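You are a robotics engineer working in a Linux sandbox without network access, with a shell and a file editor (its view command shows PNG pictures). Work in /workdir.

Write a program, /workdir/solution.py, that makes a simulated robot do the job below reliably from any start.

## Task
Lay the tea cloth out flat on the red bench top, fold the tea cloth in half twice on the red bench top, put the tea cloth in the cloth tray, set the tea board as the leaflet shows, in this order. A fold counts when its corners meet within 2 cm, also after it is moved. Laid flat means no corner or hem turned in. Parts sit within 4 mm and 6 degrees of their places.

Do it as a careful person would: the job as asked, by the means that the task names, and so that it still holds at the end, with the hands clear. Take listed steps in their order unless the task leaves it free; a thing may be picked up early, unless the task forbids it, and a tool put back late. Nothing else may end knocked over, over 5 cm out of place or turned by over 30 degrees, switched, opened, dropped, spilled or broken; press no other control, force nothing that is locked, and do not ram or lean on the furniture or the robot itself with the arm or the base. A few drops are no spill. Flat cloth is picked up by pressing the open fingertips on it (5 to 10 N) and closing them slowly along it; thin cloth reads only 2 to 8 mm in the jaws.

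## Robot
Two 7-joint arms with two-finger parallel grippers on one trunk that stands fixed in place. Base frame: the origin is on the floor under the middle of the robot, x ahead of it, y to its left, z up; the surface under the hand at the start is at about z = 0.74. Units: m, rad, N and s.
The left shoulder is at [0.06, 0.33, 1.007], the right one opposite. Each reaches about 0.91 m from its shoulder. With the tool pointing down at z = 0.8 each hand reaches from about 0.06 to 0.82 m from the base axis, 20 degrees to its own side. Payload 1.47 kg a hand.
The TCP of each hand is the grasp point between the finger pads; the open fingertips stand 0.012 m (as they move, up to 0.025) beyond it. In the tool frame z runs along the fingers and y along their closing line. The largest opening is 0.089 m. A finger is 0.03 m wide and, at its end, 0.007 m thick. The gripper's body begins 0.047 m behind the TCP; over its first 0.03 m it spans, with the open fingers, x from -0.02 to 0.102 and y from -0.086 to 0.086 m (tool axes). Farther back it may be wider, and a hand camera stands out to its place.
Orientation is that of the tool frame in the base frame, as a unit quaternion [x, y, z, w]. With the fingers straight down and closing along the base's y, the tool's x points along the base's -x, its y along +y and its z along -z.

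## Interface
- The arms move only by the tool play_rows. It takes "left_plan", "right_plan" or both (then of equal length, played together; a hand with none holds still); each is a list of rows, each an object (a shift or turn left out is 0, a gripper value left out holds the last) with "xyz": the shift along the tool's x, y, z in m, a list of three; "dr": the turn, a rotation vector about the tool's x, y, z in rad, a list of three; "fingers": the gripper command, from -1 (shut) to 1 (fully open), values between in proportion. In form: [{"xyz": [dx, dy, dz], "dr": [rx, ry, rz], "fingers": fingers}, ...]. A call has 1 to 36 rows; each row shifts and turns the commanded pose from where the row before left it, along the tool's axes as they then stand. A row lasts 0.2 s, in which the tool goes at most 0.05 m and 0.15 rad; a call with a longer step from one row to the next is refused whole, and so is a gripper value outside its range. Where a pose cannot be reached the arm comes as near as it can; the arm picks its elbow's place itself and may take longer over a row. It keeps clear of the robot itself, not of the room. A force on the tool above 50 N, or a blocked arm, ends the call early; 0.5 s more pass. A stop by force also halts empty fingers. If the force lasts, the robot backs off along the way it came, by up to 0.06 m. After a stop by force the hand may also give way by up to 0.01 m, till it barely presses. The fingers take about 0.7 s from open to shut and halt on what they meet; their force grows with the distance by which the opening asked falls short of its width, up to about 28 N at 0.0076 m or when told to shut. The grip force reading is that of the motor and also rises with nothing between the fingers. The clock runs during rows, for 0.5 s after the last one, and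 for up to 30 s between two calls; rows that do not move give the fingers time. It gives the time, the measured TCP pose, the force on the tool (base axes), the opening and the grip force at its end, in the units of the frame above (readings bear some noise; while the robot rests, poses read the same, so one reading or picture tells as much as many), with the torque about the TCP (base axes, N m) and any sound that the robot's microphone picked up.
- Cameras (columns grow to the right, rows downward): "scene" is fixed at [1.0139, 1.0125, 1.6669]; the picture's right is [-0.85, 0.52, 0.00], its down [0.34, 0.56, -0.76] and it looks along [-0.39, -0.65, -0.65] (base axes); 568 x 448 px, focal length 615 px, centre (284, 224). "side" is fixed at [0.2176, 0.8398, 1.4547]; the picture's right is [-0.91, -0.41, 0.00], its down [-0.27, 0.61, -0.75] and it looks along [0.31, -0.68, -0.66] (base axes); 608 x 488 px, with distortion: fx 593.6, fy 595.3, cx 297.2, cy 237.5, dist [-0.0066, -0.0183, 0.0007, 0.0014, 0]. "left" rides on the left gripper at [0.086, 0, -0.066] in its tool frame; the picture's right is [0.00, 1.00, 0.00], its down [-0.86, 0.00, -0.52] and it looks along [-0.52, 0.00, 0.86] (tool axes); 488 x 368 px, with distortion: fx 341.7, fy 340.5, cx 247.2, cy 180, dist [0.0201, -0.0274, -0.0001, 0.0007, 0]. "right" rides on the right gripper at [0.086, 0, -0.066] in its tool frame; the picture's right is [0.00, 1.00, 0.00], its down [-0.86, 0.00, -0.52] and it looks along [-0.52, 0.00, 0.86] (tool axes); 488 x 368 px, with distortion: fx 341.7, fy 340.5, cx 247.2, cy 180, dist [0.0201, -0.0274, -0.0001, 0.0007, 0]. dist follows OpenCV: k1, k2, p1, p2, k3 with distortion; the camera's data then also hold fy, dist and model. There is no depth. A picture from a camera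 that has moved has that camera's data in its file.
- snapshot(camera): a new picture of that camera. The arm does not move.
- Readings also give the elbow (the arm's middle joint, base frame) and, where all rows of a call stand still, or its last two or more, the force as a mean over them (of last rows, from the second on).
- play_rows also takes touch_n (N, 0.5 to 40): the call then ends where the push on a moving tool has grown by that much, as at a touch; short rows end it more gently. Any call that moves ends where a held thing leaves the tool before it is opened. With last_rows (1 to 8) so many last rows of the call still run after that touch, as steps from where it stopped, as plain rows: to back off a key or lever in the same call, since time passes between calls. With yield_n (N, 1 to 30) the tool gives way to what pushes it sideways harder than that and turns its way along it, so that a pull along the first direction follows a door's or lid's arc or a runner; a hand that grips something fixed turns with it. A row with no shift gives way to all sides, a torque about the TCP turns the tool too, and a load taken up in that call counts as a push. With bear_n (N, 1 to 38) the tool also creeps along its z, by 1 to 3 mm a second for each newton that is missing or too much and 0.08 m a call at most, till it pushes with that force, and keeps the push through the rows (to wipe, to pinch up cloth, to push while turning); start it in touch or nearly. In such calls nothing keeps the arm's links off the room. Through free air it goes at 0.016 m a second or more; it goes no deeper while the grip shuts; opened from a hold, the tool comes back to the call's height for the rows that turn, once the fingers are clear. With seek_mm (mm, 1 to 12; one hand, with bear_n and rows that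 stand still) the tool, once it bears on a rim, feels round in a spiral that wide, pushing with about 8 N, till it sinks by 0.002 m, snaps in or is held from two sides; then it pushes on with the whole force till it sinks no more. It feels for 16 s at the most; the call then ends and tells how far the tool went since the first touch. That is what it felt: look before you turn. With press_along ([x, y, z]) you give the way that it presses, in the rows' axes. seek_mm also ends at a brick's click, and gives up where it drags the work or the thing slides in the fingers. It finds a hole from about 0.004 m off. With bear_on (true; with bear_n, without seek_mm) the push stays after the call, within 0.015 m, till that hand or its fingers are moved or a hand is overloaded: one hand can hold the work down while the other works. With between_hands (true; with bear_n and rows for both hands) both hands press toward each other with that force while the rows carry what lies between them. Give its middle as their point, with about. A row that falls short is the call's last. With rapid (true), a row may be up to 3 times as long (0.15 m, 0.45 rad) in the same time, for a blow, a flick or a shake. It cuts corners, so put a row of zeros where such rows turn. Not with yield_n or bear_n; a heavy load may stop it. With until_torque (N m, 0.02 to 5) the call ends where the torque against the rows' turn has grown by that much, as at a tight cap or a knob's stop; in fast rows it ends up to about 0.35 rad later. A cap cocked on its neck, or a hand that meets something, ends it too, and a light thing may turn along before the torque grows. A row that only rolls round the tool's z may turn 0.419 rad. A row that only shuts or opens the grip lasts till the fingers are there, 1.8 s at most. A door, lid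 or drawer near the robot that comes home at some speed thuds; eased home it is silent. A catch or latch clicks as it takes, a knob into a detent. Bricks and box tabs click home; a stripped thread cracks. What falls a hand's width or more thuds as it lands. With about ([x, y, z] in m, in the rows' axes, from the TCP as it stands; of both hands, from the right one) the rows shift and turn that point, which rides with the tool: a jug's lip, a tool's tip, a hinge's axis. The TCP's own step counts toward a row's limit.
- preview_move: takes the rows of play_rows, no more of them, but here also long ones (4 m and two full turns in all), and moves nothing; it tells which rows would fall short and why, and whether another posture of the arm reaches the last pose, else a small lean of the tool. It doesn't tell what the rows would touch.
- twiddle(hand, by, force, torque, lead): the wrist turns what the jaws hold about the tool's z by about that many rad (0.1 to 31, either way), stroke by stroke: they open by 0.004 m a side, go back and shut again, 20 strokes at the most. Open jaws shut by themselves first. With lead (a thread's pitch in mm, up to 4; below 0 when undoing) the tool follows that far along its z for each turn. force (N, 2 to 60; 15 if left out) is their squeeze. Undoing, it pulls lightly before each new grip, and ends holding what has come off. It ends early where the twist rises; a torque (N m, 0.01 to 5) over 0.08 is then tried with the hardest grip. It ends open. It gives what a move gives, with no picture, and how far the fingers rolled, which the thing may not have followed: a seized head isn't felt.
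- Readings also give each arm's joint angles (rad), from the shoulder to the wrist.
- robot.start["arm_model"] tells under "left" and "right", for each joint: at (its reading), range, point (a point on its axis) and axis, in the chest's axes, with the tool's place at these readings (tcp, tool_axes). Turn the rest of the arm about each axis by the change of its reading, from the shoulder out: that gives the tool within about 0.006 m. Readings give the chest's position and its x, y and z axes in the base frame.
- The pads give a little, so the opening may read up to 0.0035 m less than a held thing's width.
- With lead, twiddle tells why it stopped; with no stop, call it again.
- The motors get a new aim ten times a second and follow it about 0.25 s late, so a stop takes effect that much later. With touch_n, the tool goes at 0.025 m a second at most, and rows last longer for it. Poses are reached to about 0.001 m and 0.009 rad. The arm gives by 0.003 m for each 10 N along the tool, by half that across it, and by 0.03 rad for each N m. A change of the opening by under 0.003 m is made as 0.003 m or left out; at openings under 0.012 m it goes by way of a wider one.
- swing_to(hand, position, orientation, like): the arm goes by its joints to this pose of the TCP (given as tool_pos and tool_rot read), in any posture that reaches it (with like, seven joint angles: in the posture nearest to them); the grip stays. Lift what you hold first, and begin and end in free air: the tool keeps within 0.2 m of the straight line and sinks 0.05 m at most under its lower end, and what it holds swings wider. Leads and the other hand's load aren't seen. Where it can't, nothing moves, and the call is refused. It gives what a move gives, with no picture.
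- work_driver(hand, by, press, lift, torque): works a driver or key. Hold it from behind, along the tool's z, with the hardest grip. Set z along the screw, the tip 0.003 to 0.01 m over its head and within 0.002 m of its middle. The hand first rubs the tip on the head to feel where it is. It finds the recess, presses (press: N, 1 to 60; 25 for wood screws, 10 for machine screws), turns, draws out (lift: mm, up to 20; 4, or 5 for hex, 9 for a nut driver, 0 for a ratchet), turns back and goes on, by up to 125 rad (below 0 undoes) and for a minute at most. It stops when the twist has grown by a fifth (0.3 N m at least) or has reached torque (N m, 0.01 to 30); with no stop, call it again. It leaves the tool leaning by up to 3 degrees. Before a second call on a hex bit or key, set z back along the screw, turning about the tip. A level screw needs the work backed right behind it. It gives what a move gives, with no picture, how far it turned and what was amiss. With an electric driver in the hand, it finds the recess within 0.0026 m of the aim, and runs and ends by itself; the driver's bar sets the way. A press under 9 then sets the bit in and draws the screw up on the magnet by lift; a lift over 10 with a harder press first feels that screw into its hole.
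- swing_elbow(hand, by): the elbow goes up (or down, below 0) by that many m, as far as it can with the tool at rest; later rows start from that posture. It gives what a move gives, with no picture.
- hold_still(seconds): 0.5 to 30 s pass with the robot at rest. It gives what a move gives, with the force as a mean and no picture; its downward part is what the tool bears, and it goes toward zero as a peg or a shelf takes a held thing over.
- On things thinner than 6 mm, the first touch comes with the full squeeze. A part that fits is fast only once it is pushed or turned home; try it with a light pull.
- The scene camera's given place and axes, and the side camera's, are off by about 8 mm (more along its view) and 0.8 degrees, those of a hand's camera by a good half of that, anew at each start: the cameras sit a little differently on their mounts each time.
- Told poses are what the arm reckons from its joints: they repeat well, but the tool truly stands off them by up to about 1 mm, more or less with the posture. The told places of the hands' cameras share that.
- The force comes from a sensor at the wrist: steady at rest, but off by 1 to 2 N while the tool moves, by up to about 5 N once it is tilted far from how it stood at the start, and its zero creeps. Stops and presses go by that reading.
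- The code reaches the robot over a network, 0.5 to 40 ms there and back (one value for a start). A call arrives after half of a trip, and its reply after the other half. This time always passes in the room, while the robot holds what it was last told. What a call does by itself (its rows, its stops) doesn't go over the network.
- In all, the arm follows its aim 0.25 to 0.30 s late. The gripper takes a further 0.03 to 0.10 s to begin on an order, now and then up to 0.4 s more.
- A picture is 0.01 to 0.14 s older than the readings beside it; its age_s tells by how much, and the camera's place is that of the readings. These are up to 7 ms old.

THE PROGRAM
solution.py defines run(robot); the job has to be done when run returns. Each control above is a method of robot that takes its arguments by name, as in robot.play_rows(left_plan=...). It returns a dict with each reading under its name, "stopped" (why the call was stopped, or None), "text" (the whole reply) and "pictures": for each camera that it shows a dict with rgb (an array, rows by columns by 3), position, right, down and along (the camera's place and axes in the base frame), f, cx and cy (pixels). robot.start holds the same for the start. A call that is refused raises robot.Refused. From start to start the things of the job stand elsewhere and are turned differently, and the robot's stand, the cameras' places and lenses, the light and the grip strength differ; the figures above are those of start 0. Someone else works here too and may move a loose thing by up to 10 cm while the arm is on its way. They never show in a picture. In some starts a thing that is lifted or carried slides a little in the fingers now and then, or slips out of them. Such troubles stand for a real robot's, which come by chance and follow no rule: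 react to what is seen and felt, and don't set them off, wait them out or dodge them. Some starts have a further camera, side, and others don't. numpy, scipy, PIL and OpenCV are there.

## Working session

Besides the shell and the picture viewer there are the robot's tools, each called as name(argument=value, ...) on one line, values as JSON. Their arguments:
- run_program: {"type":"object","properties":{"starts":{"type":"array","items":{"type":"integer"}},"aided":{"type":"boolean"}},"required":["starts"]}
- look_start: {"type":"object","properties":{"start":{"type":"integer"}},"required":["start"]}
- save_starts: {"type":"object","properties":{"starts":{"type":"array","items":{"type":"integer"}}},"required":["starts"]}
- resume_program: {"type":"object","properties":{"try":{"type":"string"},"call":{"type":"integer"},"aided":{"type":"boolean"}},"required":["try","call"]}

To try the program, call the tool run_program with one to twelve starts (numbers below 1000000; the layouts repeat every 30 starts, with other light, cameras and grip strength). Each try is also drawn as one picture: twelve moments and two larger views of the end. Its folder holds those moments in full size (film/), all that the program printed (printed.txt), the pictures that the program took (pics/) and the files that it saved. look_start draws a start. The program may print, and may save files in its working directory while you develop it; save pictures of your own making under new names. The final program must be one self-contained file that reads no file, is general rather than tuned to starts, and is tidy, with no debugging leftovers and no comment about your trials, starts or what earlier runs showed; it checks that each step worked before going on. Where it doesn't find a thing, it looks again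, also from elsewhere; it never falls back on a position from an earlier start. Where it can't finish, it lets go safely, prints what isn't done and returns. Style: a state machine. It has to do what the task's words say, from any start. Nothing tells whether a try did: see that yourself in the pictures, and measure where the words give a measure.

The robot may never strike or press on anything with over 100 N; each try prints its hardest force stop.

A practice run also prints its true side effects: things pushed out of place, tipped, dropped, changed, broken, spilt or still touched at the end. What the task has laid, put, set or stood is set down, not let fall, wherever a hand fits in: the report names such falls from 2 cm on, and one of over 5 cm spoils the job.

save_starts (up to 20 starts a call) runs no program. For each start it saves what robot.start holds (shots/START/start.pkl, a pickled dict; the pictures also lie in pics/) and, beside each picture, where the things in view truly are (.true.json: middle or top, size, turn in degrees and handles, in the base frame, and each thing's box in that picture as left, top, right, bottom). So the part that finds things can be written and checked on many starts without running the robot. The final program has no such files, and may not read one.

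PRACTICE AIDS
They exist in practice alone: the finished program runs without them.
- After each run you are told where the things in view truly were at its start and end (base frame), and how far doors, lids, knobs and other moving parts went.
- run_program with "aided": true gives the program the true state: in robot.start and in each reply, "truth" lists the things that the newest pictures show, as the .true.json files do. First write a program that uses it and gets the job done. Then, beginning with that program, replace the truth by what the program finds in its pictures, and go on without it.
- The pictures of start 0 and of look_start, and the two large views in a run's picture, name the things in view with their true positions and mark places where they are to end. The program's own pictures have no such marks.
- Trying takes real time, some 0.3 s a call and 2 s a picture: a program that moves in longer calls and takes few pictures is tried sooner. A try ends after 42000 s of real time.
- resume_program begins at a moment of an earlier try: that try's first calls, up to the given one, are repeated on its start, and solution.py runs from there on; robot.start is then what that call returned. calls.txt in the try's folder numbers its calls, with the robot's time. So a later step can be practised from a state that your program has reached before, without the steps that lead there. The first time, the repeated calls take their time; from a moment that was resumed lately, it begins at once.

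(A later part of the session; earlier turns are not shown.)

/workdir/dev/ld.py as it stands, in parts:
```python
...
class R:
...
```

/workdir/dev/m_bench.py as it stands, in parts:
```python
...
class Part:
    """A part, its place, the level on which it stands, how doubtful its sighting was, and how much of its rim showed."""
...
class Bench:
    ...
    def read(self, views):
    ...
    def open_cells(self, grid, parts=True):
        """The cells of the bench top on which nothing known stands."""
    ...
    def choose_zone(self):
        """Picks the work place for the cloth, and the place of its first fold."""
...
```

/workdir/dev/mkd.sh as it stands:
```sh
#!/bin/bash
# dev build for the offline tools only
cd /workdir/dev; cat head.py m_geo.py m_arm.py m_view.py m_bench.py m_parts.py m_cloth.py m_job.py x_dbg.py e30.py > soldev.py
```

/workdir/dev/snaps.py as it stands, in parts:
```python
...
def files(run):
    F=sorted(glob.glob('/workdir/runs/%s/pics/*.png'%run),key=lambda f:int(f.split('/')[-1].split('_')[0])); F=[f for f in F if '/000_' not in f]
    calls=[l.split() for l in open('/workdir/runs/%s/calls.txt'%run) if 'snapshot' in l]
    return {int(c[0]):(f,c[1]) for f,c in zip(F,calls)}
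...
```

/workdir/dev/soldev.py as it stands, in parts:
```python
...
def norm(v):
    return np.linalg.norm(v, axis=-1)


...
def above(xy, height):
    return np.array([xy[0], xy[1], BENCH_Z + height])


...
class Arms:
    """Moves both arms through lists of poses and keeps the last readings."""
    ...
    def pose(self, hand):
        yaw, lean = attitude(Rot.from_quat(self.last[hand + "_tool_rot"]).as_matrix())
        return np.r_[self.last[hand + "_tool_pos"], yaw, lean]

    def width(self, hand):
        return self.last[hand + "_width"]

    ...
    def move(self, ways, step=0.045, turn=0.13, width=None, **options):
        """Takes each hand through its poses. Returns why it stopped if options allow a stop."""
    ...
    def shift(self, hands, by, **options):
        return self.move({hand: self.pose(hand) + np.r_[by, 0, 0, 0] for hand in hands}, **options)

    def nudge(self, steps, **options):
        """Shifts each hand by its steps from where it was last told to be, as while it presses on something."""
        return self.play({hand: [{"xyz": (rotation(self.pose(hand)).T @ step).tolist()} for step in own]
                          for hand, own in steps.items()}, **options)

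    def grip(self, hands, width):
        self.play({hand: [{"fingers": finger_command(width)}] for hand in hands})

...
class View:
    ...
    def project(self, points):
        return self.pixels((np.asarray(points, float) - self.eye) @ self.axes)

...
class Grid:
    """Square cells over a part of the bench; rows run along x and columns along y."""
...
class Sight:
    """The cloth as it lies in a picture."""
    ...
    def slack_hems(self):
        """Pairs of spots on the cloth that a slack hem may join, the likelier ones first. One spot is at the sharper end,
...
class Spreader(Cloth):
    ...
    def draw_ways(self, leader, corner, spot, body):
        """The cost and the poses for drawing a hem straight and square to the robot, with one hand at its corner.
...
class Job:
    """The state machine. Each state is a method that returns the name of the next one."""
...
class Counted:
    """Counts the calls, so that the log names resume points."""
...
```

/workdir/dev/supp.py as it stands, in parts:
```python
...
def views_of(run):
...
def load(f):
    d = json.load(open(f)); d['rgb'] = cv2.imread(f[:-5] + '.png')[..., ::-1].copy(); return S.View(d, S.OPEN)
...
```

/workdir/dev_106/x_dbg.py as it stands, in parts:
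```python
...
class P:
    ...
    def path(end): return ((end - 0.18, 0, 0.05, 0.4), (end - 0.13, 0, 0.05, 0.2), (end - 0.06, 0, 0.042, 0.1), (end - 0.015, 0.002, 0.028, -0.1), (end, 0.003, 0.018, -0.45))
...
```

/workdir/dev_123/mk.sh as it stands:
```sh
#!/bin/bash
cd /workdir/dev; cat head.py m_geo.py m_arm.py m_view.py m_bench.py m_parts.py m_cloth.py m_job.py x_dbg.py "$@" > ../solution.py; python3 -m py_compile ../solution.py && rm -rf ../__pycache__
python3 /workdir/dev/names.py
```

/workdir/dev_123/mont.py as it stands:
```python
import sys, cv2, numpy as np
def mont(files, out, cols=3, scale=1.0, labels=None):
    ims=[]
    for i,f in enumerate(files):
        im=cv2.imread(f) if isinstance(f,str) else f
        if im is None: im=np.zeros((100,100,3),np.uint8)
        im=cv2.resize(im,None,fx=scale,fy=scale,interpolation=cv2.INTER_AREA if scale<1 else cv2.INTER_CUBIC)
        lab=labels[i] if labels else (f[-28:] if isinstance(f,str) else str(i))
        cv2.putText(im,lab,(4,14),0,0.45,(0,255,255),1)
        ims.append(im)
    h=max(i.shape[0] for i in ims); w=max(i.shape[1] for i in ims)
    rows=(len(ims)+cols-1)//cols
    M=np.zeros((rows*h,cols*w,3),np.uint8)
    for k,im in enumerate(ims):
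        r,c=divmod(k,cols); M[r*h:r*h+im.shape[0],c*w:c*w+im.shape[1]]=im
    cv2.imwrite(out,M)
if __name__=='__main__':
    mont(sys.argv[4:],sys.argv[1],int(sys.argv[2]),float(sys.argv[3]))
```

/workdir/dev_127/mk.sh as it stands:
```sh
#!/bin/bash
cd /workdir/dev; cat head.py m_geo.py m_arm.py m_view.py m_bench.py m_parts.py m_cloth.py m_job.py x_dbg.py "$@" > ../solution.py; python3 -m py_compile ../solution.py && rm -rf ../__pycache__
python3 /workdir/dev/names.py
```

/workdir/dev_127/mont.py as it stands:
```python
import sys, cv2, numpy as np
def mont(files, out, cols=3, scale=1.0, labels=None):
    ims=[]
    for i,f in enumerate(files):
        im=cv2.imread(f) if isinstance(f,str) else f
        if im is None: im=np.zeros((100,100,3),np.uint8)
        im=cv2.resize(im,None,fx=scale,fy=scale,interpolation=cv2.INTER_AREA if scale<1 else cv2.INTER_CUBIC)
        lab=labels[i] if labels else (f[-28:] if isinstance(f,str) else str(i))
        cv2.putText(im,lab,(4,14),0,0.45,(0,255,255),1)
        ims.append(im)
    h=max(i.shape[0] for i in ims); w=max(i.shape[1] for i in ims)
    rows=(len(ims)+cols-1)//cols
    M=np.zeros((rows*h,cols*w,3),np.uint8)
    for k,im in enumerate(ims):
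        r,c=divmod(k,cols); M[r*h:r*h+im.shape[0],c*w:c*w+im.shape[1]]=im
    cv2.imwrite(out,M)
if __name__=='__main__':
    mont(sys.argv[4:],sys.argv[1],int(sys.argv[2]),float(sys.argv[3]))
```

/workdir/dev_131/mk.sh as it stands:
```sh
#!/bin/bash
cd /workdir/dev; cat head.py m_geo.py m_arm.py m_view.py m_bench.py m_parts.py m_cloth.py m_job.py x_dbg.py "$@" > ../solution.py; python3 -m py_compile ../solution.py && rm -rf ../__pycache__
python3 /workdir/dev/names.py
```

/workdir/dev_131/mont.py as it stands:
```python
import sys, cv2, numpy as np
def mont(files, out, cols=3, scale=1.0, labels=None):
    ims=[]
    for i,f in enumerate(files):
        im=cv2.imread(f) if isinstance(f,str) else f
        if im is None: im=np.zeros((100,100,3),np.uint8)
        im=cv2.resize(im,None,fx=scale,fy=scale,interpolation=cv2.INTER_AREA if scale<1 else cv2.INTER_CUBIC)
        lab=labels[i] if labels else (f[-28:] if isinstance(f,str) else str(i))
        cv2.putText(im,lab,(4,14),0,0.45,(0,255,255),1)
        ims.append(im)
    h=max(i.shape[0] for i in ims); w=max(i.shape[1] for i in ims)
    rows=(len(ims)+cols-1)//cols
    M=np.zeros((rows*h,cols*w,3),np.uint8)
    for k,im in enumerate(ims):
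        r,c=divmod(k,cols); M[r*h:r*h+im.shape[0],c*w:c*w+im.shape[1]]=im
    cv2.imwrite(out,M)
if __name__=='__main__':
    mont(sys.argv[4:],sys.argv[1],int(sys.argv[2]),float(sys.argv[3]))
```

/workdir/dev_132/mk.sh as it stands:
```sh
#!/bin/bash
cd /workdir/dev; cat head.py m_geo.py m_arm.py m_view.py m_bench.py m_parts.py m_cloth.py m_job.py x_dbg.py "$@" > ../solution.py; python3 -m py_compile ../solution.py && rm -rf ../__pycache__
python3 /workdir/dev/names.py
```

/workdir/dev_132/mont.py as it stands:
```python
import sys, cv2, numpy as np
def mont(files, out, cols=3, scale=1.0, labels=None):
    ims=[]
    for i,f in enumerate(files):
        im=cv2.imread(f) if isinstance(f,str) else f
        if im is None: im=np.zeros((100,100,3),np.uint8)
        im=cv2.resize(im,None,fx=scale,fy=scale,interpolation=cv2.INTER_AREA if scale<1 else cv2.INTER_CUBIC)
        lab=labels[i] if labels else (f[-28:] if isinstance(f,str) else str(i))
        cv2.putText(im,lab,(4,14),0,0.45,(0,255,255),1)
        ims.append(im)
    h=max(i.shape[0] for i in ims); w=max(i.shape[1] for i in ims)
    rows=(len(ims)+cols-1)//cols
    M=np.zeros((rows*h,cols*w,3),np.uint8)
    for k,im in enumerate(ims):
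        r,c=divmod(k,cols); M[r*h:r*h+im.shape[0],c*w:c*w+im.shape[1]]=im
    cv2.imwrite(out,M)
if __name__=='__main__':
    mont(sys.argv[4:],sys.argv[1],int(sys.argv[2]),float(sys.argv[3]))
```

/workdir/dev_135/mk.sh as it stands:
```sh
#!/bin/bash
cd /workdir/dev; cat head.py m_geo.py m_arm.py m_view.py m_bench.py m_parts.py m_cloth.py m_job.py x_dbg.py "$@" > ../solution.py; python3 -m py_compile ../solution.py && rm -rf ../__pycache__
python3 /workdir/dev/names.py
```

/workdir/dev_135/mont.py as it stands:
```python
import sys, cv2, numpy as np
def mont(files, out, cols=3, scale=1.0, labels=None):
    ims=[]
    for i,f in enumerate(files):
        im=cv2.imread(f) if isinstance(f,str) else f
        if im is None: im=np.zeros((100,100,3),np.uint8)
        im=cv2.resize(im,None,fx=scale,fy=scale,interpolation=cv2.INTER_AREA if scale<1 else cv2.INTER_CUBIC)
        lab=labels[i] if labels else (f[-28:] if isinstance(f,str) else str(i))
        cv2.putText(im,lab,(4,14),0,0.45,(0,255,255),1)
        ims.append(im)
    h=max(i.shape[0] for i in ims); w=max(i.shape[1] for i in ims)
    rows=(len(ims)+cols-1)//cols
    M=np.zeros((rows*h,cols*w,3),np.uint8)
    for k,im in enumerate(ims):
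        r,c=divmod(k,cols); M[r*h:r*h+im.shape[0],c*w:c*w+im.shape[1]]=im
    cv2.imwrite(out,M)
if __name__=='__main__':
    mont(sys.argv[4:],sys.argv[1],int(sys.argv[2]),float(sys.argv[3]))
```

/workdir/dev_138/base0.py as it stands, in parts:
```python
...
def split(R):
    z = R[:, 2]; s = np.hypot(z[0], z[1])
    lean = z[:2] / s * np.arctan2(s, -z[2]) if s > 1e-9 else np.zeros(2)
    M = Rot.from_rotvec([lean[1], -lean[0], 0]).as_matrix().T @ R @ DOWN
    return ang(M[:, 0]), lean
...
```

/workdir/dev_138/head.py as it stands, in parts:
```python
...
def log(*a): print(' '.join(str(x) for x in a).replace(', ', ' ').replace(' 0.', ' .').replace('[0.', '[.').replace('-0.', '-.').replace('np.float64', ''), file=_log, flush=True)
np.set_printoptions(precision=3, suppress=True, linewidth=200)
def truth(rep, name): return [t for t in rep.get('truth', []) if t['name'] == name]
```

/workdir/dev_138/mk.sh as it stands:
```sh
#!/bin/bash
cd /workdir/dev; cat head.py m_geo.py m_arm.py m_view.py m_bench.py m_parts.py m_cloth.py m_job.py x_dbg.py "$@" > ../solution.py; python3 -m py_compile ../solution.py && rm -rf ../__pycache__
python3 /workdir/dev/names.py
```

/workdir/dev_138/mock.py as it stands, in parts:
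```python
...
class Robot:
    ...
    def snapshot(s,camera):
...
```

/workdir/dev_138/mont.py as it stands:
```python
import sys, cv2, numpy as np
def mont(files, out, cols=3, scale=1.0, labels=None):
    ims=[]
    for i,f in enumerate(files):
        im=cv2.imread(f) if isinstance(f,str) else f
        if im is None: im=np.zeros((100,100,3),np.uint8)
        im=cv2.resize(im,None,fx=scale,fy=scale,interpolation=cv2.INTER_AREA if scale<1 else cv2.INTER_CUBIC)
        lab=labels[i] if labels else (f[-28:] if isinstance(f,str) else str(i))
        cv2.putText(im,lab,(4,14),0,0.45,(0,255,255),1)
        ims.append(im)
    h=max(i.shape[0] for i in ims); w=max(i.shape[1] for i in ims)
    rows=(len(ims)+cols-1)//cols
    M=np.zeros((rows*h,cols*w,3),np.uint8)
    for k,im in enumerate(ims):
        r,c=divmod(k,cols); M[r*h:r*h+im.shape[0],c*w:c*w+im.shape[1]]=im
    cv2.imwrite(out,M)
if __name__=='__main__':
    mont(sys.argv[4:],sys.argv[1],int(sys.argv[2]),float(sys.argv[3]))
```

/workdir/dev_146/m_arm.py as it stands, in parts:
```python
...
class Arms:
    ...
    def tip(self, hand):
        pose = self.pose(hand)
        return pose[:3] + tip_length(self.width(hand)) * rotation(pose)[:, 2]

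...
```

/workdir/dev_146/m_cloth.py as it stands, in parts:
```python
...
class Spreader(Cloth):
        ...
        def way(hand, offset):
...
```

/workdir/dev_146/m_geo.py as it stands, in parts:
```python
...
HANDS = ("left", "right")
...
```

```bash
cd /workdir/dev; sed -n 640,880p m_cloth.py
```

```text
        """How hard it is to pinch both ends of a hem and to square it to the robot, so that the cloth trails along x; and how."""
        ends = dict(zip(HANDS, hem[::trail]))
        apart = ends["left"][0] - ends["right"][0]
        turn, pleat = wrap(PI / 2 - angle_of(apart)), PLEAT if norm(apart) > 0.268 else SMALL_PLEAT
        grips = {}
        for hand, (at, way) in ends.items():
            place = at + 0.007 * way + trail * SIDE[hand] * HEM_INSET * across(way)
            grips[hand] = place, way, self.grip_yaw(hand, place, way, turn)
        strain = self.strain({hand: place + pleat * way for hand, (place, way, _) in grips.items()}, {hand: grips[hand][2] for hand in HANDS}, True)
        return 0.5 * abs(turn) + strain + 9 * (abs(turn) > 2.2), Lay(grips, pleat, trail, angle_of(across(hem[0][1])))

    def hem_grips(self, sight, trails=(1, -1), trailed=()):
        """The ways to lay the cloth anew by a hem that both hands can take. On a cloth that is nearly flat,
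        those come first that let its faults trail over the bench's edge, and sides that have not trailed yet."""
        found, sides = [], sight.straight_sides() if sight.open_share() > 0.75 else []
        for hem in sides or sight.whole_hems():
            inward, options = across(hem[0][1]), []
            for trail in trails:
                cost, lay = self.lay_by(hem, trail)
                if cost < 2.5 and sides:
                    tries = sum(heading(old.bearing) @ inward > 0.7 and old.trail <= trail for old in trailed)
                    fault = sight.blunt_towards(inward) + min(sight.short_towards(inward), not tries)
                    options.append((cost + 2 * (trail > 0) + 2 * tries - 300 * fault, lay))
                elif cost < 2.5:
                    options.append((cost + 3 * len(found), lay))
            if options:
                found.append(min(options, key=lambda option: option[0]))
        dbg(log, "hems", [(round(c, 1), round(l.bearing, 1), l.trail) for c, l in found])
        return [lay for _, lay in sorted(found, key=lambda option: option[0])]

    def lay_anew(self, lay):
        """Takes the cloth by both ends of a hem and lays it out again. After a miss it gathers wide pleats."""
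        pleat, self.missed = PLEAT if self.missed else lay.pleat, True
        self.pinch(lay.grips, pleat, splayed=True)
        self.missed = False
        self.lay_pair(lay.trail)
        self.unpinch(HANDS, pleat)
        self.retire(HANDS)

    def pull_apart(self, tips, cuts):
        """Holds the cloth down near the blunter of two opposite corners and draws out the other one."""
        arms = self.arms
        insets = 0.035 + np.minimum(2 * np.maximum(cuts - 0.005, 0), 0.12)
        insets[np.argmin(cuts)] += 0.008
        options = []
        for order in ((0, 1), (1, 0)):
            ends = dict(zip(HANDS, order))
            outward = {hand: unit(tips[end] - tips[1 - end]) for hand, end in ends.items()}
            places = {hand: tips[end] - insets[end] * outward[hand] for hand, end in ends.items()}
            yaws = {hand: self.grip_yaw(hand, places[hand], outward[hand]) for hand in HANDS}
            options.append((self.strain(places, yaws) - outward["left"][1], ends, outward, places, yaws))
        cost, ends, outward, places, yaws = min(options, key=lambda option: option[0])
        if cost > 1.5:
            return
        arms.cross({hand: [tips_at(hand, places[hand], z, yaws[hand]) for z in (0.1, 0.025)] for hand in HANDS}, width=0)
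        for hand in HANDS:
            arms.shift([hand], [0, 0, -0.033], step=0.005, touch_n=2)
        drawer = next(hand for hand in HANDS if ends[hand] == np.argmin(cuts))
        pull = np.clip(0.426 - norm(tips[0] - tips[1]), 0.007, 0.06)
        count = int(pull / 0.006) + 1
        arms.nudge({hand: [np.zeros(3)] + [np.r_[outward[hand] * pull / count * (hand == drawer), 0]] * count for hand in HANDS}, bear_n=4)
        dbg(st, arms, "pulled %.3f" % pull)
        self.lift_off(HANDS)

    def smooth(self, sight):
        """Draws out both diagonals, the one with the blunter corner last."""
        for i in sorted((0, 1), key=lambda i: sight.cuts[i::2].max()):
            self.pull_apart(sight.tips[i::2], sight.cuts[i::2])


class Strip:
    """The once-folded cloth. Places on it are given from its right loose corner: along the hems, and back to the fold."""

    def __init__(self, corners):
        self.corners, self.along = corners, unit(corners[1] - corners[0])
        self.back = -across(self.along)

    def at(self, a, b):
        return self.corners[0] + a * self.along + b * self.back

    def holding(self, a, b, high, lean):
        """The pose in which the right hand keeps the short side square, with its fingers leaning along the hems."""
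        slanted = rotation(np.r_[0, 0, 0, angle_of(-self.back), -0.33 * self.back])
        return tips_at("right", self.at(a, b), high, *attitude(Rot.from_rotvec(np.r_[lean * self.back, 0]).as_matrix() @ slanted))


class Folder(Cloth):
    """Folds the flat cloth and puts it away."""

    def fold_first(self, sight):
        """Lifts the middle line at both hems and lays the halves down together, keeping hold of it.
        Returns where the loose corners should lie."""
        arms = self.arms
        ends = {hand: sight.middles[np.argmax(SIDE[hand] * sight.middles[:, 1])] for hand in HANDS}
        line = unit(ends["left"] - ends["right"])
        ends = {hand: ends[hand] - SIDE[hand] * 0.012 * line for hand in HANDS}
        way, todo = across(line), HANDS
        for aside in (0, 0.003, -0.003):
            self.pinch({hand: (ends[hand] + way * (aside - 0.0235), way, angle_of(-SIDE[hand] * line)) for hand in todo}, 0.04, 0, 0.01)
            todo = [hand for hand in todo if arms.width(hand) > 0.005]
            if not todo:
                break
            self.unpinch(todo, 0.04, 0)
        else:
            raise Trouble("the middle line does not come up cleanly")
        half = np.array([0, norm(ends["left"] - ends["right"]) / 2])
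        track = lay_track(0.137, np.clip(self.bench.fold[0] - 0.41, 0.03, 0.06))
        ways = {}
        for hand in HANDS:
            lay = [tips_at(hand, self.bench.fold + SIDE[hand] * half - [far, 0], max(high, 0.02), -SIDE[hand] * PI / 2,
                           [-0.8 * (1 - (high - 0.01) / track[0][1]), 0]) for far, high in track]
            ways[hand] = [tips_at(hand, arms.tip(hand), 0.19, arms.pose(hand)[3]), lay[0] + [0, 0, 0.03, 0, 0, 0], *lay]
        arms.move({hand: way[:3] for hand, way in ways.items()}, step=0.03)
        arms.wait(0.5)
        arms.move({hand: way[3:] for hand, way in ways.items()}, step=0.02)
        return self.bench.fold + np.array([[-0.129, -CLOTH_SIDE / 2], [-0.129, CLOTH_SIDE / 2]])

    def loose_corners(self, expected):
        """The loose corners at the right and the left end of the once-folded cloth."""
        corners = self.look("left", expected.mean(0) + [0.04, 0], 0.42).corners
        found = np.array([min([corner.at for corner in corners] + [place + 1], key=lambda at: norm(at - place)) for place in expected])
        dbg(log, "loose", found, "off", (found - expected) * 1000)
        if norm(found - expected).max() > 0.04:
            raise Trouble("the first fold is not clean")
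        return found

    def take_side(self, corners):
        """The left hand raises the fold, so that the right can take the short side by its faces."""
        arms = self.arms
        self.slip_off("left", 0.016, tips_at("left", arms.tip("left") + [0.02, 0, 0], 0.12, -PI / 2))
        strip = Strip(self.loose_corners(corners))
        along, back, at = strip.along, strip.back, strip.at

        def ridge(a, b, high, lean=0.4):
            return tips_at("left", at(a, b), high, angle_of(-along), -0.5 * along - lean * back)

        def side(a, high=0.026):
            return pose_at("right", above(at(a, 0.077), high), angle_of(-back) + 1.2, 1.1 * along, tip_length(SIDE_OPENING))

        arms.move({"left": ridge(0.117, 0.135, 0.14)}, width=0.045)
        arms.move({"right": tips_at("right", at(0.024, 0.107), 0.06, angle_of(along), -0.5 * back), "left": ridge(0.117, 0.135, 0.1)}, step=0.02)
        arms.move({"left": ridge(0.085, 0.11, 0.025)}, step=0.015)
        arms.grip(["left"], 0)
        dbg(st, arms, "ridge", ["left"])
        if not self.holds("left"):
            raise Trouble("the fold was missed")
        self.slip_off("right", 0.016, tips_at("right", at(-0.05, 0.13), 0.13, angle_of(along) + 0.3, 0.3 * along - 0.2 * back), side(-0.04, 0.1))
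        arms.move({"left": ridge(0.091, 0.09, 0.068)}, step=0.015)
        for depth in (0.036, 0.045) * 3:
            arms.move({"right": side(-0.035, 0.04)}, width=SIDE_OPENING)
            dbg(side_shot, arms, "right", "raised")
            arms.move({"right": [side(-0.015), side(depth)]}, step=0.01)
            dbg(side_shot, arms, "right", "in")
            arms.grip(["right"], 0)
            dbg(st, arms, "side", ["right"])
            dbg(side_shot, arms, "right", "shut")
            if 0.0018 < arms.width("right") < 0.005:
                break
            arms.grip(["right"], SIDE_OPENING)
            arms.move({"right": side(-0.015)}, step=0.01, rapid=False)
        else:
            raise Trouble("the short side was not taken whole")
        arms.move({"right": strip.holding(depth - 0.005, 0.055, 0.026, 0.7), "left": ridge(0.077, 0.122, 0.018, 0.6)}, step=0.01)
        self.slip_off("left", 0.02, ridge(0.177, 0.14, 0.15, 0))
        arms.shift(["right"], np.r_[-0.015 * along, 0], step=0.01)
        return strip.corners

    def fold_second(self, corners):
        """Turns over the short side that the right hand holds. Returns the middle of the folded cloth."""
        arms, strip = self.arms, Strip(self.loose_corners(corners))
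        chord, length = strip.back @ (arms.tip("right")[:2] - strip.corners[0]), norm(strip.corners[1] - strip.corners[0])
        outside = norm(arms.tip("right")[:2] - strip.at(length, chord))
        dbg(log, "chord %.3f tip to far end %.3f length %.3f" % (chord, outside, length))
        dbg(side_shot, arms, "right", "flat")
        arms.park(["left"])
        end = length - FLAP_IN_JAWS @ [CLOTH_SIDE - outside, length - outside, 1]
        dbg(log, "flap end %.4f" % end)
        arms.move({"right": [strip.holding(end - to_go, chord + b, high, lean) for to_go, b, high, lean in FLAP_TRACK]}, step=0.02)
        dbg(scene_spread, arms, "held")
        self.slip_off("right", 0.02, tips_at("right", strip.at(end + 0.04, chord + 0.02), 0.11, angle_of(-strip.back)))
        self.retire(["right"])
        return strip.at(0.75 * length, CLOTH_SIDE / 4)

    def check(self, at, bearing, tray=None):
        """Looks whether the cloth lies cleanly folded, in doubt twice. Returns the verdict and the sight."""
        for distance in (0.35, 0.3):
            sight = self.look("left", at, distance, 0.013 if tray else 0.008, tray)
            dbg(log, "notch %.3f" % sight.corner_gap(bearing))
            if sight.is_folded(bearing) and not (tray and tray.distance(sight.edge).max() > 0.008):
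                return True, sight
        return False, sight

    def pat_corners(self, sight):
        """Brushes the loose corners outward and presses them down."""
        arms = self.arms
        corner = sight.quad[np.argmax(sight.quad @ [-1, 1])]
        inward = unit(sight.centre - corner)
        yaw = self.grip_yaw("left", corner, inward)
        arms.move({"left": [tips_at("left", corner + far * inward, high, yaw) for far, high in ((0.055, 0.1), (0.055, 0.018), (0.018, 0.016))]}, width=0)
        arms.shift(["left"], [0, 0, -0.02], step=0.004, touch_n=3)
        arms.nudge({"left": [np.zeros(3)] * 10}, bear_n=6)
        self.lift_off(["left"])

    def squeeze_edge(self, edge, way, yaw):
        """Takes all layers at an edge, with one finger on them and the other on the bench. Returns how far in it holds."""
        arms = self.arms
        for depth in (0.043, 0.05, 0.038):
            width = depth + 0.008
            middle = edge + way * (depth - width / 2)
            arms.move({"left": [pose_at("left", above(middle, z), yaw, 0.1 * way, tip_length(width)) for z in (0.08, 0.035)]}, width=width)
            arms.shift(["left"], [0, 0, BENCH_Z - 0.008 - arms.tip("left")[2]], step=0.005, touch_n=3)
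            self.inward["left"] = rotation(arms.pose("left")).T @ np.r_[way, 0]
            self.slide_jaws(["left"], np.r_[np.arange(width, 0.0125, -0.004), 0], 1, 7)
            dbg(st, arms, "shut", ["left"])
            arms.shift(["left"], [0, 0, 0.015], step=0.0075)
            dbg(st, arms, "edge", ["left"])
            if 0.0028 < arms.width("left") < 0.011:
                return depth
            self.unpinch(["left"], width, 1, 0.004)
        raise Trouble("the grip does not hold all layers")

    def stow(self, edge, places, yaws):
        """Takes the folded cloth by the edge of its first fold and draws it over the bench and the tray's rim."""
        arms = self.arms
        ways = np.c_[np.cos(yaws), np.sin(yaws)]
        arms.move({"left": tips_at("left", edge, 0.14, yaws[0] + PI / 2)})
        depth = self.squeeze_edge(edge, -ways[0], yaws[0] + PI / 2)
        spots = places + ((arms.tip("left")[:2] - places[0]) @ ways[0]) * ways
        to_go = np.r_[np.cumsum(norm(np.diff(spots, axis=0))[::-1])[::-1], 0]
        heights = np.interp(to_go, [0, 0.03, 0.08, 0.2, 0.28], [0.016, 0.04, 0.06, 0.06, 0.02])
        leans = np.interp(heights, [0.016, 0.06], [-0.1, 0.6])[:, None] * ways
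        poses = [tips_at("left", *stage) for stage in zip(spots, heights, yaws + PI / 2, leans)]
        dbg(log, "stow q", np.array(arms.last["left_joint angles"][:3]))
        try:
            arms.move({"left": poses[1:]}, step=0.02)
        finally:
            dbg(log, "in tray q", np.array(arms.last["left_joint angles"][:3]))
            self.unpinch(["left"], depth + 0.004, 1, 0.009)
```

```bash
cd /workdir; cat runs/146_start645/printed.txt; sed -n 455,490p runs/146_start645/calls.txt | tr '\n' ';'; ls runs/146_start645/pics | grep png | awk -F_ '$1>430 && $1<520' | tr '\n' ' '
```

```text
draw_hem: a move was stopped: stopped in row 3 (left hand): the force on the tool passed its limit at 60 N (the readings are from after the stop); the commanded pose is now the measured one
letting go: a move was stopped: stopped in row 3 (right hand): the force on the tool passed its limit at 72 N (the readings are from after the stop); the commanded pose is now the measured one
```

```bash
cd /workdir; python3 - <<'EOF'
import cv2, numpy as np, json
ims=[cv2.imread('runs/146_start645/pics/%d_left.png'%n) for n in (460,477,492)]
cv2.imwrite('view/a.png', np.hstack(ims))
print(open('runs/146_start645/pics/477_left.json').read()[:200])
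EOF
ls runs/146_start645/film; sed -n 490,500p runs/146_start645/calls.txt | tr '\n' ';'
```

```text
{"position": [0.3583, 0.0345, 1.2711], "right": [-0.0028, -1.0, 0.0035], "down": [-1.0, 0.0028, -0.0075], "along": [0.0075, -0.0035, -1.0], "f": 341.7, "cx": 247.2, "cy": 180.0, "fy": 340.5, "dist": [
00_0s.png
01_58s.png
02_110s.png
03_233s.png
04_373s.png
05_575s.png
06_802s.png
07_1000s.png
08_1229s.png
09_1686s.png
10_2076s.png
11_2500s.png
490 1068.8 s play_rows;491 1071.0 s play_rows;492 1071.7 s play_rows;493 1073.5 s play_rows;494 1076.2 s play_rows;495 1077.2 s hold_still;496 1077.2 s snapshot;497 1081.8 s play_rows;498 1087.3 s play_rows;499 1088.3 s hold_still;500 1091.3 s play_rows;
```

View /workdir/view/a.png

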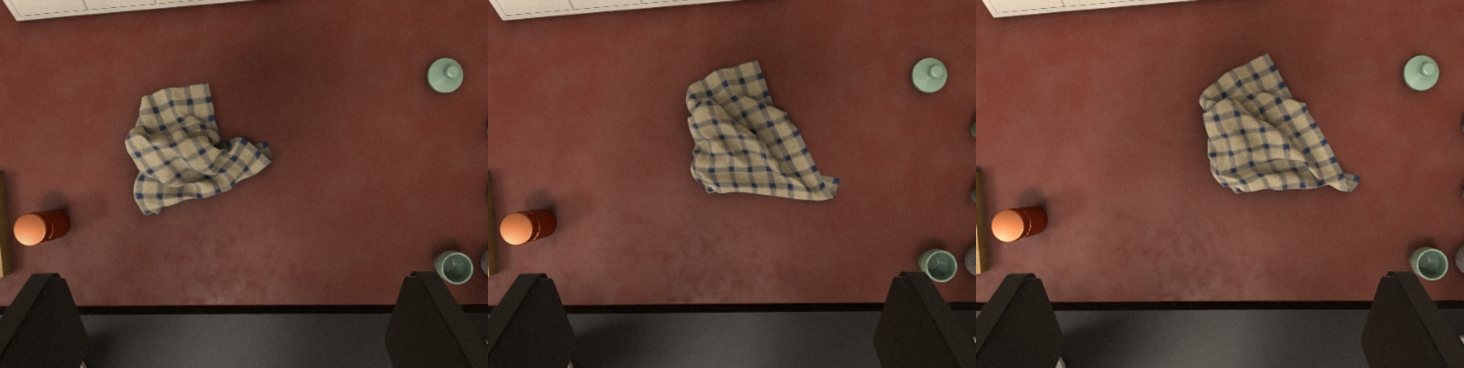

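```bash
cd /workdir/dev; cat snaps.py; cat head.py; cat > e59.py <<'EOF'
STOP_AT, RESUME, CAP, CORNER_SHOTS, RESUMED_STOP = (), {}, 800, False, ()
def feel(a, tag, shots=True):
    l = a.last
    log(tag, *[(h[0], a.tip(h), round(a.width(h), 3), np.round(l[h + '_ft_force'], 0)) for h in HANDS], l['stopped'] and l['stopped'][:80])
    if shots:
        for cam in ('scene', 'left', 'right'): a.robot.snapshot(camera=cam)
def run(robot):
    a = Arms(Counted(robot))
    log([a.pose(h) for h in HANDS]); feel(a, 'drawn')
    a.nudge({hand: [np.array([0, 0, z]) for z in (0.0007,) * 5 + (0.01, 0.015)] for hand in HANDS}); feel(a, 'lifted')
    a.grip(HANDS, 0.06); feel(a, 'opened')
    for k in range(3):
        a.shift(HANDS, [0, 0, 0.02], step=0.01, rapid=False); feel(a, 'up', k == 2)
EOF
./mk.sh e59.py
```

```text
"""snaps.py RUN cols scale call call-call ...: montage of the snapshots of a clean run by call number"""
import sys,glob; sys.path.insert(0,'/workdir/dev')
from mont import mont
def files(run):
    F=sorted(glob.glob('/workdir/runs/%s/pics/*.png'%run),key=lambda f:int(f.split('/')[-1].split('_')[0])); F=[f for f in F if '/000_' not in f]
    calls=[l.split() for l in open('/workdir/runs/%s/calls.txt'%run) if 'snapshot' in l]
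    return {int(c[0]):(f,c[1]) for f,c in zip(F,calls)}
if __name__=='__main__':
    D=files(sys.argv[1]); N=[]
    for a in sys.argv[4:]:
        a=[int(x) for x in a.split('-')]; N+=[n for n in D if a[0]<=n<=a[-1]]
    mont([D[n][0] for n in N],'/workdir/view/a.png',int(sys.argv[2]),float(sys.argv[3]),['%d %ss %s'%(n,D[n][1],D[n][0].split('/')[-1][:-4]) for n in N])
import numpy as np, cv2, json, pickle, os, sys
from collections import Counter, namedtuple
from contextlib import contextmanager, suppress
from itertools import chain, permutations, product
from scipy import ndimage, optimize, spatial
from scipy.spatial.transform import Rotation as Rot
START = int(os.getcwd().split('start')[-1].split('_')[0]) if 'start' in os.getcwd() else 0
_log = open('log.txt', 'a') if 'runs' in os.getcwd() else sys.stdout
def log(*a): print(' '.join(str(x) for x in a).replace(', ', ' ').replace(' 0.', ' .').replace('[0.', '[.').replace('-0.', '-.').replace('np.float64', ''), file=_log, flush=True)
np.set_printoptions(precision=3, suppress=True, linewidth=200)
def truth(rep, name): return [t for t in rep.get('truth', []) if t['name'] == name]
```

resume_program(try="146_start645", call=466, aided=true)

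```text
start 645: the program ran to its end; ended at 1039 s after 17 calls; force stops 1, the hardest at 50 N; side effects: none; picture: runs/152_start645/film.png
truly, at the start (base frame, m): tea cloth middle [0.482, 0.211, 0.76], its own corners [[0.463, 0.308, 0.743], [0.443, 0.218, 0.741], [0.44, 0.113, 0.741], [0.557, 0.185, 0.741]], 19% lying open; red bench top top [0.575, 0.23, 0.74], turned -90.0 degrees; tray top [0.516, 0.551, 0.745], turned -94.0 degrees; tea board middle [0.288, 0.514, 0.751], turned -85.0 degrees; brewing pot middle [0.24, 0.064, 0.771], turned -74.0 degrees; leaf caddy middle [0.359, -0.163, 0.772], turned 44.0 degrees; tasting cup middle [0.189, 0.148, 0.759], turned -170.0 degrees; tasting cup middle [0.319, 0.001, 0.759], turned -114.0 degrees; tasting cup middle [0.448, -0.217, 0.759], turned -163.0 degrees; tasting cup middle [0.52, 0.097, 0.759], turned 98.0 degrees; tea strainer middle [0.223, -0.05, 0.762], turned 58.0 degrees; pot lid middle [0.441, -0.048, 0.755], turned 89.0 degrees; leaflet middle [0.716, 0.172, 0.873], turned -85.0 degrees; cloth tray middle [0.516, 0.551, 0.749], turned -94.0 degrees
truly, at the end (base frame, m): tea cloth middle [0.406, 0.124, 0.754], its own corners [[0.422, 0.037, 0.759], [0.459, 0.047, 0.764], [0.35, 0.063, 0.743], [0.389, 0.159, 0.761]], 26% lying open; red bench top top [0.575, 0.23, 0.74], turned -90.0 degrees; tray top [0.516, 0.551, 0.745], turned -94.0 degrees; tea board middle [0.288, 0.514, 0.751], turned -85.0 degrees; brewing pot middle [0.24, 0.699, 0.771], turned 45.0 degrees; leaf caddy middle [0.3, 0.317, 0.772], turned 84.0 degrees; tasting cup middle [0.337, -0.34, 0.759], turned 112.0 degrees; tasting cup middle [0.436, -0.34, 0.759], turned -168.0 degrees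; tasting cup middle [0.239, -0.259, 0.759], turned 178.0 degrees; tasting cup middle [0.319, 0.719, 0.759], turned -145.0 degrees; tea strainer middle [0.239, -0.338, 0.762], turned 51.0 degrees; pot lid middle [0.516, -0.261, 0.755], turned 61.0 degrees; leaflet middle [0.716, 0.172, 0.873], turned -85.0 degrees; cloth tray middle [0.516, 0.551, 0.749], turned -94.0 degrees
```

```bash
cd /workdir; cp solution_146.py solution.py; cat runs/152_start645/log.txt runs/152_start645/printed.txt; cat runs/152_start645/calls.txt | tail -22 | tr '\n' ';'; ls runs/152_start645/pics | grep png | tr '\n' ' '
```

```text
clock 20:29:11
[array([ .407  .2    .773 -1.095  .08  -.308]) array([ .471  .083  .772  2.054 -.081  .309])]
drawn ('l' array([.409 .193 .75 ]) .014 array([ . -2.  1.])) ('r' array([.469 .09  .749]) .014 array([ . -.  2.])) stopped in row 11 (right hand): the force on the tool changed by as much as was 
lifted ('l' array([.409 .192 .778]) .014 array([-. -2.  .])) ('r' array([.468 .09  .777]) .014 array([-.  .  1.])) None
opened ('l' array([.409 .194 .782]) .06 array([ . -2.  .])) ('r' array([.469 .089 .781]) .06 array([-.  .  1.])) None
up ('l' array([.409 .194 .802]) .06 array([ . -2.  .])) ('r' array([.469 .089 .801]) .06 array([-.  .  1.])) None
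up ('l' array([.409 .194 .822]) .06 array([ . -2.  .])) ('r' array([.469 .088 .821]) .06 array([. . 1.])) None
up ('l' array([.409 .194 .841]) .06 array([ . -2.  .])) ('r' array([.469 .088 .841]) .06 array([. . 1.])) None
462 1024.8 s play_rows;463 1025.8 s hold_still;464 1028.5 s play_rows;465 1029.6 s hold_still;466 1032.4 s play_rows;467 1032.4 s snapshot;468 1032.4 s snapshot;469 1032.4 s snapshot;470 1034.5 s play_rows;471 1034.6 s snapshot;472 1034.6 s snapshot;473 1034.6 s snapshot;474 1035.8 s play_rows;475 1035.8 s snapshot;476 1035.8 s snapshot;477 1035.8 s snapshot;478 1037.0 s play_rows;479 1038.1 s play_rows;480 1039.3 s play_rows;481 1039.3 s snapshot;482 1039.3 s snapshot;483 1039.3 s snapshot;522_scene.png 523_left.png 524_right.png 526_scene.png 527_left.png 528_right.png 530_scene.png 531_left.png 532_right.png 536_scene.png 537_left.png 538_right.png 
```

```bash
cd /workdir/dev; ./mkd.sh >/dev/null; cat > t4.py <<'EOF'
from ld import *
from supp import views_of, load as lv
from snaps import files
run = '146_start645'
j = S.Job(R()); b = j.bench
b.read([lv(f) for _, _, f in views_of(run)[0]]); b.choose_zone(); print(b.zone)
T = [(S.POT, .24, .699), (S.CADDY, .3, .317), (S.CUP, .337, -.34), (S.CUP, .436, -.34), (S.CUP, .239, -.259), (S.CUP, .319, .719), (S.STRAINER, .239, -.338), (S.LID, .516, -.261)]
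b.loose = [S.Part(k, np.array([x, y])) for k, x, y in T]; b.clutter &= ~b.heap
f = files(run)[460][0]; print(f); v = lv(f); G = S.Grid(b.zone - .3, b.zone + .3, .0015); s = S.Sight(v, G, b.open_cells(G), .002)
best = None
for pair in s.slack_hems()[:4]:
    for leader in S.HANDS:
        c, w = j.spreader.draw_ways(leader, *pair, s.centre)
        d = S.norm(w['left'][0][:2] - [.407, .2]) + S.norm(w['right'][0][:2] - [.471, .083])
        print(leader, round(c, 2), round(d, 3), w['left'][0], w['right'][0])
        if best is None or d + c * 0.001 < best[0]: best = d + c * 0.001, w
print(best[1]); pickle.dump(best[1], open('ways645.pkl', 'wb'))
im = v.rgb[..., ::-1].copy(); im = cv2.resize(im, None, fx=3, fy=3)
for h, col in (('left', (0, 255, 0)), ('right', (0, 0, 255))):
    for p in best[1][h]: cv2.circle(im, tuple((3 * v.project(S.above(p[:2], 0))).astype(int).tolist()), 4, col, -1)
cv2.imwrite('/workdir/view/a.png', im[200:900, 300:1200])
EOF
python3 t4.py
```

```text
clock 20:59:40
[0.39  0.035]
/workdir/runs/146_start645/pics/514_left.pngTraceback (most recent call last):
  File "/workdir/dev/t4.py", line 9, in <module>
    f = files(run)[460][0]; print(f); v = lv(f); G = S.Grid(b.zone - .3, b.zone + .3, .0015); s = S.Sight(v, G, b.open_cells(G), .002)
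                                          ~~^^^
  File "/workdir/dev/supp.py", line 21, in load
    d = json.load(open(f)); d['rgb'] = cv2.imread(f[:-5] + '.png')[..., ::-1].copy(); return S.View(d, S.OPEN)
    return loads(fp.read(),
                 ~~~~~~~^^
  File "<frozen codecs>", line 325, in decode
UnicodeDecodeError: 'utf-8' codec can't decode byte 0x89 in position 0: invalid start byte
```

View /workdir/view/a.png

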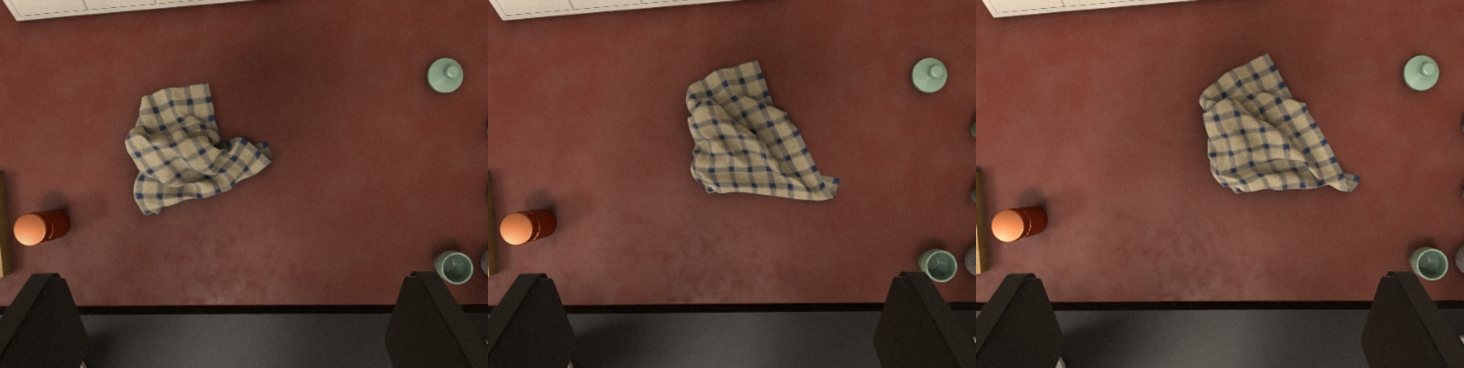

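```bash
cd /workdir/dev; sed -i "s/v = lv(f);/v = lv(f[:-4] + '.json');/" t4.py; python3 t4.py
```

```text
clock 21:01:59
[0.39  0.035]
/workdir/runs/146_start645/pics/514_left.png
left 54.58 0.275 [ 0.472  0.089  0.766  2.051 -0.2    0.234] [ 0.407  0.215  0.766 -2.59   0.2   -0.234]
right 0.24 0.021 [ 0.407  0.215  0.766 -1.09   0.077 -0.298] [ 0.472  0.089  0.766  2.051 -0.077  0.298]
left 57.66 0.273 [ 0.434  0.039  0.766  1.97  -0.19   0.302] [ 0.386  0.153  0.766 -2.672  0.19  -0.302]
right 1.2 0.108 [ 0.386  0.153  0.766 -1.172  0.083 -0.347] [ 0.435  0.039  0.766  1.97  -0.083  0.347]
left 44.05 0.33 [ 0.434  0.039  0.767  0.509 -0.166  0.204] [ 0.357  0.204  0.767 -2.633  0.166 -0.204]
right 1.37 0.107 [ 0.357  0.204  0.767 -1.633  0.051 -0.258] [ 0.435  0.039  0.767  2.009 -0.051  0.258]
left 39.95 0.302 [ 0.359  0.072  0.766  0.089 -0.009  0.325] [ 0.357  0.203  0.766 -3.052  0.009 -0.325]
right 1.16 0.163 [ 0.357  0.203  0.766 -2.052  0.003 -0.325] [ 0.359  0.072  0.766  1.589 -0.003  0.325]
{'left': array([[ 0.407,  0.215,  0.766, -1.09 ,  0.077, -0.298],
       [ 0.419,  0.205,  0.766, -1.171,  0.063, -0.299],
       [ 0.431,  0.194,  0.766, -1.251,  0.05 , -0.3  ],
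       [ 0.443,  0.185,  0.767, -1.331,  0.018, -0.222],
       [ 0.455,  0.175,  0.767, -1.411,  0.007, -0.194],
       [ 0.468,  0.165,  0.767, -1.491,  0.001, -0.166],
       [ 0.48 ,  0.155,  0.767, -1.571,  0.   , -0.139]]), 'right': array([[ 0.472,  0.089,  0.766,  2.051, -0.077,  0.298],
       [ 0.474,  0.074,  0.766,  1.971, -0.063,  0.299],
       [ 0.481,  0.046,  0.766,  1.891, -0.05 ,  0.3  ],
       [ 0.489, -0.004,  0.767,  1.811, -0.018,  0.222],
       [ 0.488, -0.025,  0.767,  1.731, -0.007,  0.194],
       [ 0.485, -0.045,  0.767,  1.651, -0.001,  0.166],
       [ 0.48 , -0.065,  0.767,  1.571, -0.   ,  0.139]])}
```

View /workdir/view/a.png

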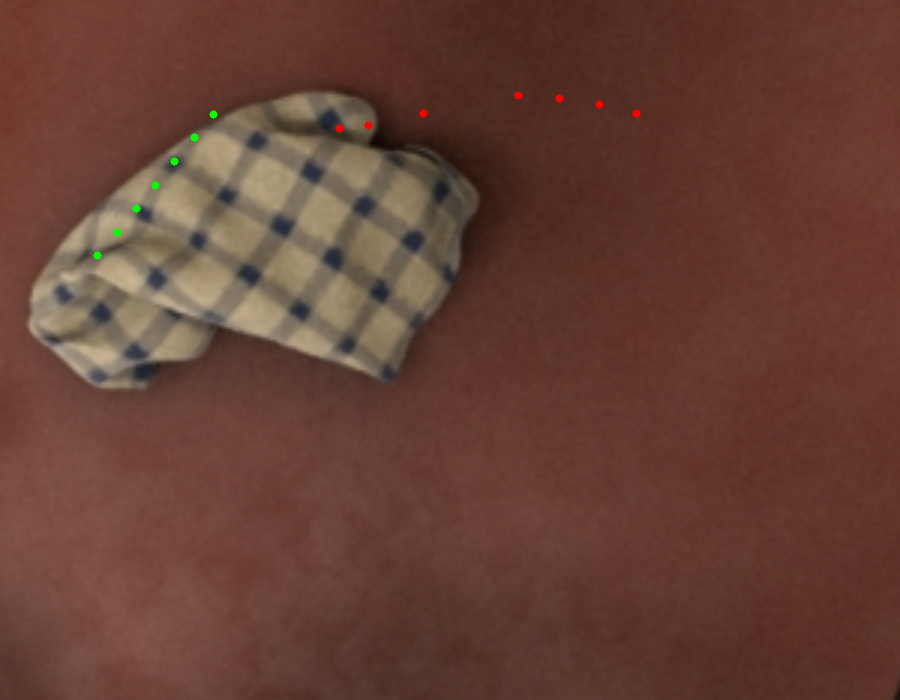

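```bash
cd /workdir/dev; cat > e59.py <<'EOF'
STOP_AT, RESUME, CAP, CORNER_SHOTS, RESUMED_STOP = (), {}, 800, False, ()
def feel(a, tag, shots=True):
    l = a.last
    log(tag, *[(h[0], a.tip(h), round(a.width(h), 3), np.round(l[h + '_ft_force'], 0)) for h in HANDS], l['stopped'] and l['stopped'][:90], l['time'])
    if shots:
        for cam in ('scene', 'left', 'right'): a.robot.snapshot(camera=cam)
def run(robot):
    a = Arms(Counted(robot))
    ways = pickle.load(open('/workdir/dev/ways645.pkl', 'rb'))
    ways = {h: w + np.outer(np.linspace(1, 0, len(w)), (a.pose(h) - w[0]) * [1, 1, 0, 0, 0, 0]) for h, w in ways.items()}
    a.move({hand: way + np.array([0, 0, a.pose(hand)[2] - way[0][2], 0, 0, 0]) for hand, way in ways.items()}, step=0.015, bear_n=5)
    feel(a, 'drawn')
    a.nudge({hand: [np.array([0, 0, z]) for z in (0.0007,) * 5 + (0.01, 0.015)] for hand in HANDS}); feel(a, 'lifted')
    a.grip(HANDS, 0.06); feel(a, 'opened')
    for k in range(3):
        a.shift(HANDS, [0, 0, 0.02], step=0.01, rapid=False); feel(a, 'up', k == 2)
EOF
./mk.sh e59.py
```

```text
(no output)
```

resume_program(try="146_start645", call=466, aided=true)

```text
start 645: the program ran to its end; ended at 1043 s after 18 calls; force stops 0; side effects: none; picture: runs/153_start645/film.png
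truly, at the start (base frame, m): tea cloth middle [0.482, 0.211, 0.76], its own corners [[0.463, 0.308, 0.743], [0.443, 0.218, 0.741], [0.44, 0.113, 0.741], [0.557, 0.185, 0.741]], 19% lying open; red bench top top [0.575, 0.23, 0.74], turned -90.0 degrees; tray top [0.516, 0.551, 0.745], turned -94.0 degrees; tea board middle [0.288, 0.514, 0.751], turned -85.0 degrees; brewing pot middle [0.24, 0.064, 0.771], turned -74.0 degrees; leaf caddy middle [0.359, -0.163, 0.772], turned 44.0 degrees; tasting cup middle [0.189, 0.148, 0.759], turned -170.0 degrees; tasting cup middle [0.319, 0.001, 0.759], turned -114.0 degrees; tasting cup middle [0.448, -0.217, 0.759], turned -163.0 degrees; tasting cup middle [0.52, 0.097, 0.759], turned 98.0 degrees; tea strainer middle [0.223, -0.05, 0.762], turned 58.0 degrees; pot lid middle [0.441, -0.048, 0.755], turned 89.0 degrees; leaflet middle [0.716, 0.172, 0.873], turned -85.0 degrees; cloth tray middle [0.516, 0.551, 0.749], turned -94.0 degrees
truly, at the end (base frame, m): tea cloth middle [0.434, 0.107, 0.752], its own corners [[0.426, 0.03, 0.755], [0.454, -0.03, 0.758], [0.372, 0.043, 0.741], [0.421, 0.143, 0.749]], 30% lying open; red bench top top [0.575, 0.23, 0.74], turned -90.0 degrees; tray top [0.516, 0.551, 0.745], turned -94.0 degrees; tea board middle [0.288, 0.514, 0.751], turned -85.0 degrees; brewing pot middle [0.24, 0.699, 0.771], turned 45.0 degrees; leaf caddy middle [0.3, 0.317, 0.772], turned 84.0 degrees; tasting cup middle [0.337, -0.34, 0.759], turned 112.0 degrees; tasting cup middle [0.436, -0.34, 0.759], turned -168.0 degrees; tasting cup middle [0.239, -0.259, 0.759], turned 178.0 degrees; tasting cup middle [0.319, 0.719, 0.759], turned -145.0 degrees; tea strainer middle [0.239, -0.338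, 0.762], turned 51.0 degrees; pot lid middle [0.516, -0.261, 0.755], turned 61.0 degrees; leaflet middle [0.716, 0.172, 0.873], turned -85.0 degrees; cloth tray middle [0.516, 0.551, 0.749], turned -94.0 degrees; lid middle [0.845, -0.31, 0.805], turned -90.0 degrees
```

```bash
cd /workdir; cp solution_146.py solution.py; d=$(ls -d runs/*_start645 | tail -1); cat $d/log.txt $d/printed.txt; python3 - <<EOF
import sys, glob; sys.path.insert(0, 'dev')
from mont import mont
F = sorted(glob.glob('$d/pics/5*.png')); mont(F, 'view/a.png', 3, 0.8, [f.split('/')[-1] for f in F])
EOF
```

```text
clock 21:02:55
drawn ('l' array([.479 .147 .745]) .014 array([-. -6.  2.])) ('r' array([ .481 -.052  .743]) .014 array([-.  8.  8.])) None 1035.7
lifted ('l' array([.48  .15  .772]) .014 array([ . -1. -.])) ('r' array([ .479 -.058  .766]) .014 array([. . 1.])) None 1037.7
opened ('l' array([.48  .151 .777]) .06 array([ . -1. -.])) ('r' array([ .479 -.059  .77 ]) .06 array([. . 1.])) None 1039.0
up ('l' array([.48  .151 .797]) .06 array([ . -1. -.])) ('r' array([ .48  -.06   .791]) .06 array([-.  .  1.])) None 1040.2
up ('l' array([.48  .15  .817]) .06 array([ . -1. -.])) ('r' array([ .48  -.059  .811]) .06 array([-.  .  1.])) None 1041.5
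up ('l' array([.48  .151 .836]) .06 array([ . -1. -.])) ('r' array([ .479 -.059  .831]) .06 array([. . 1.])) None 1042.8
```

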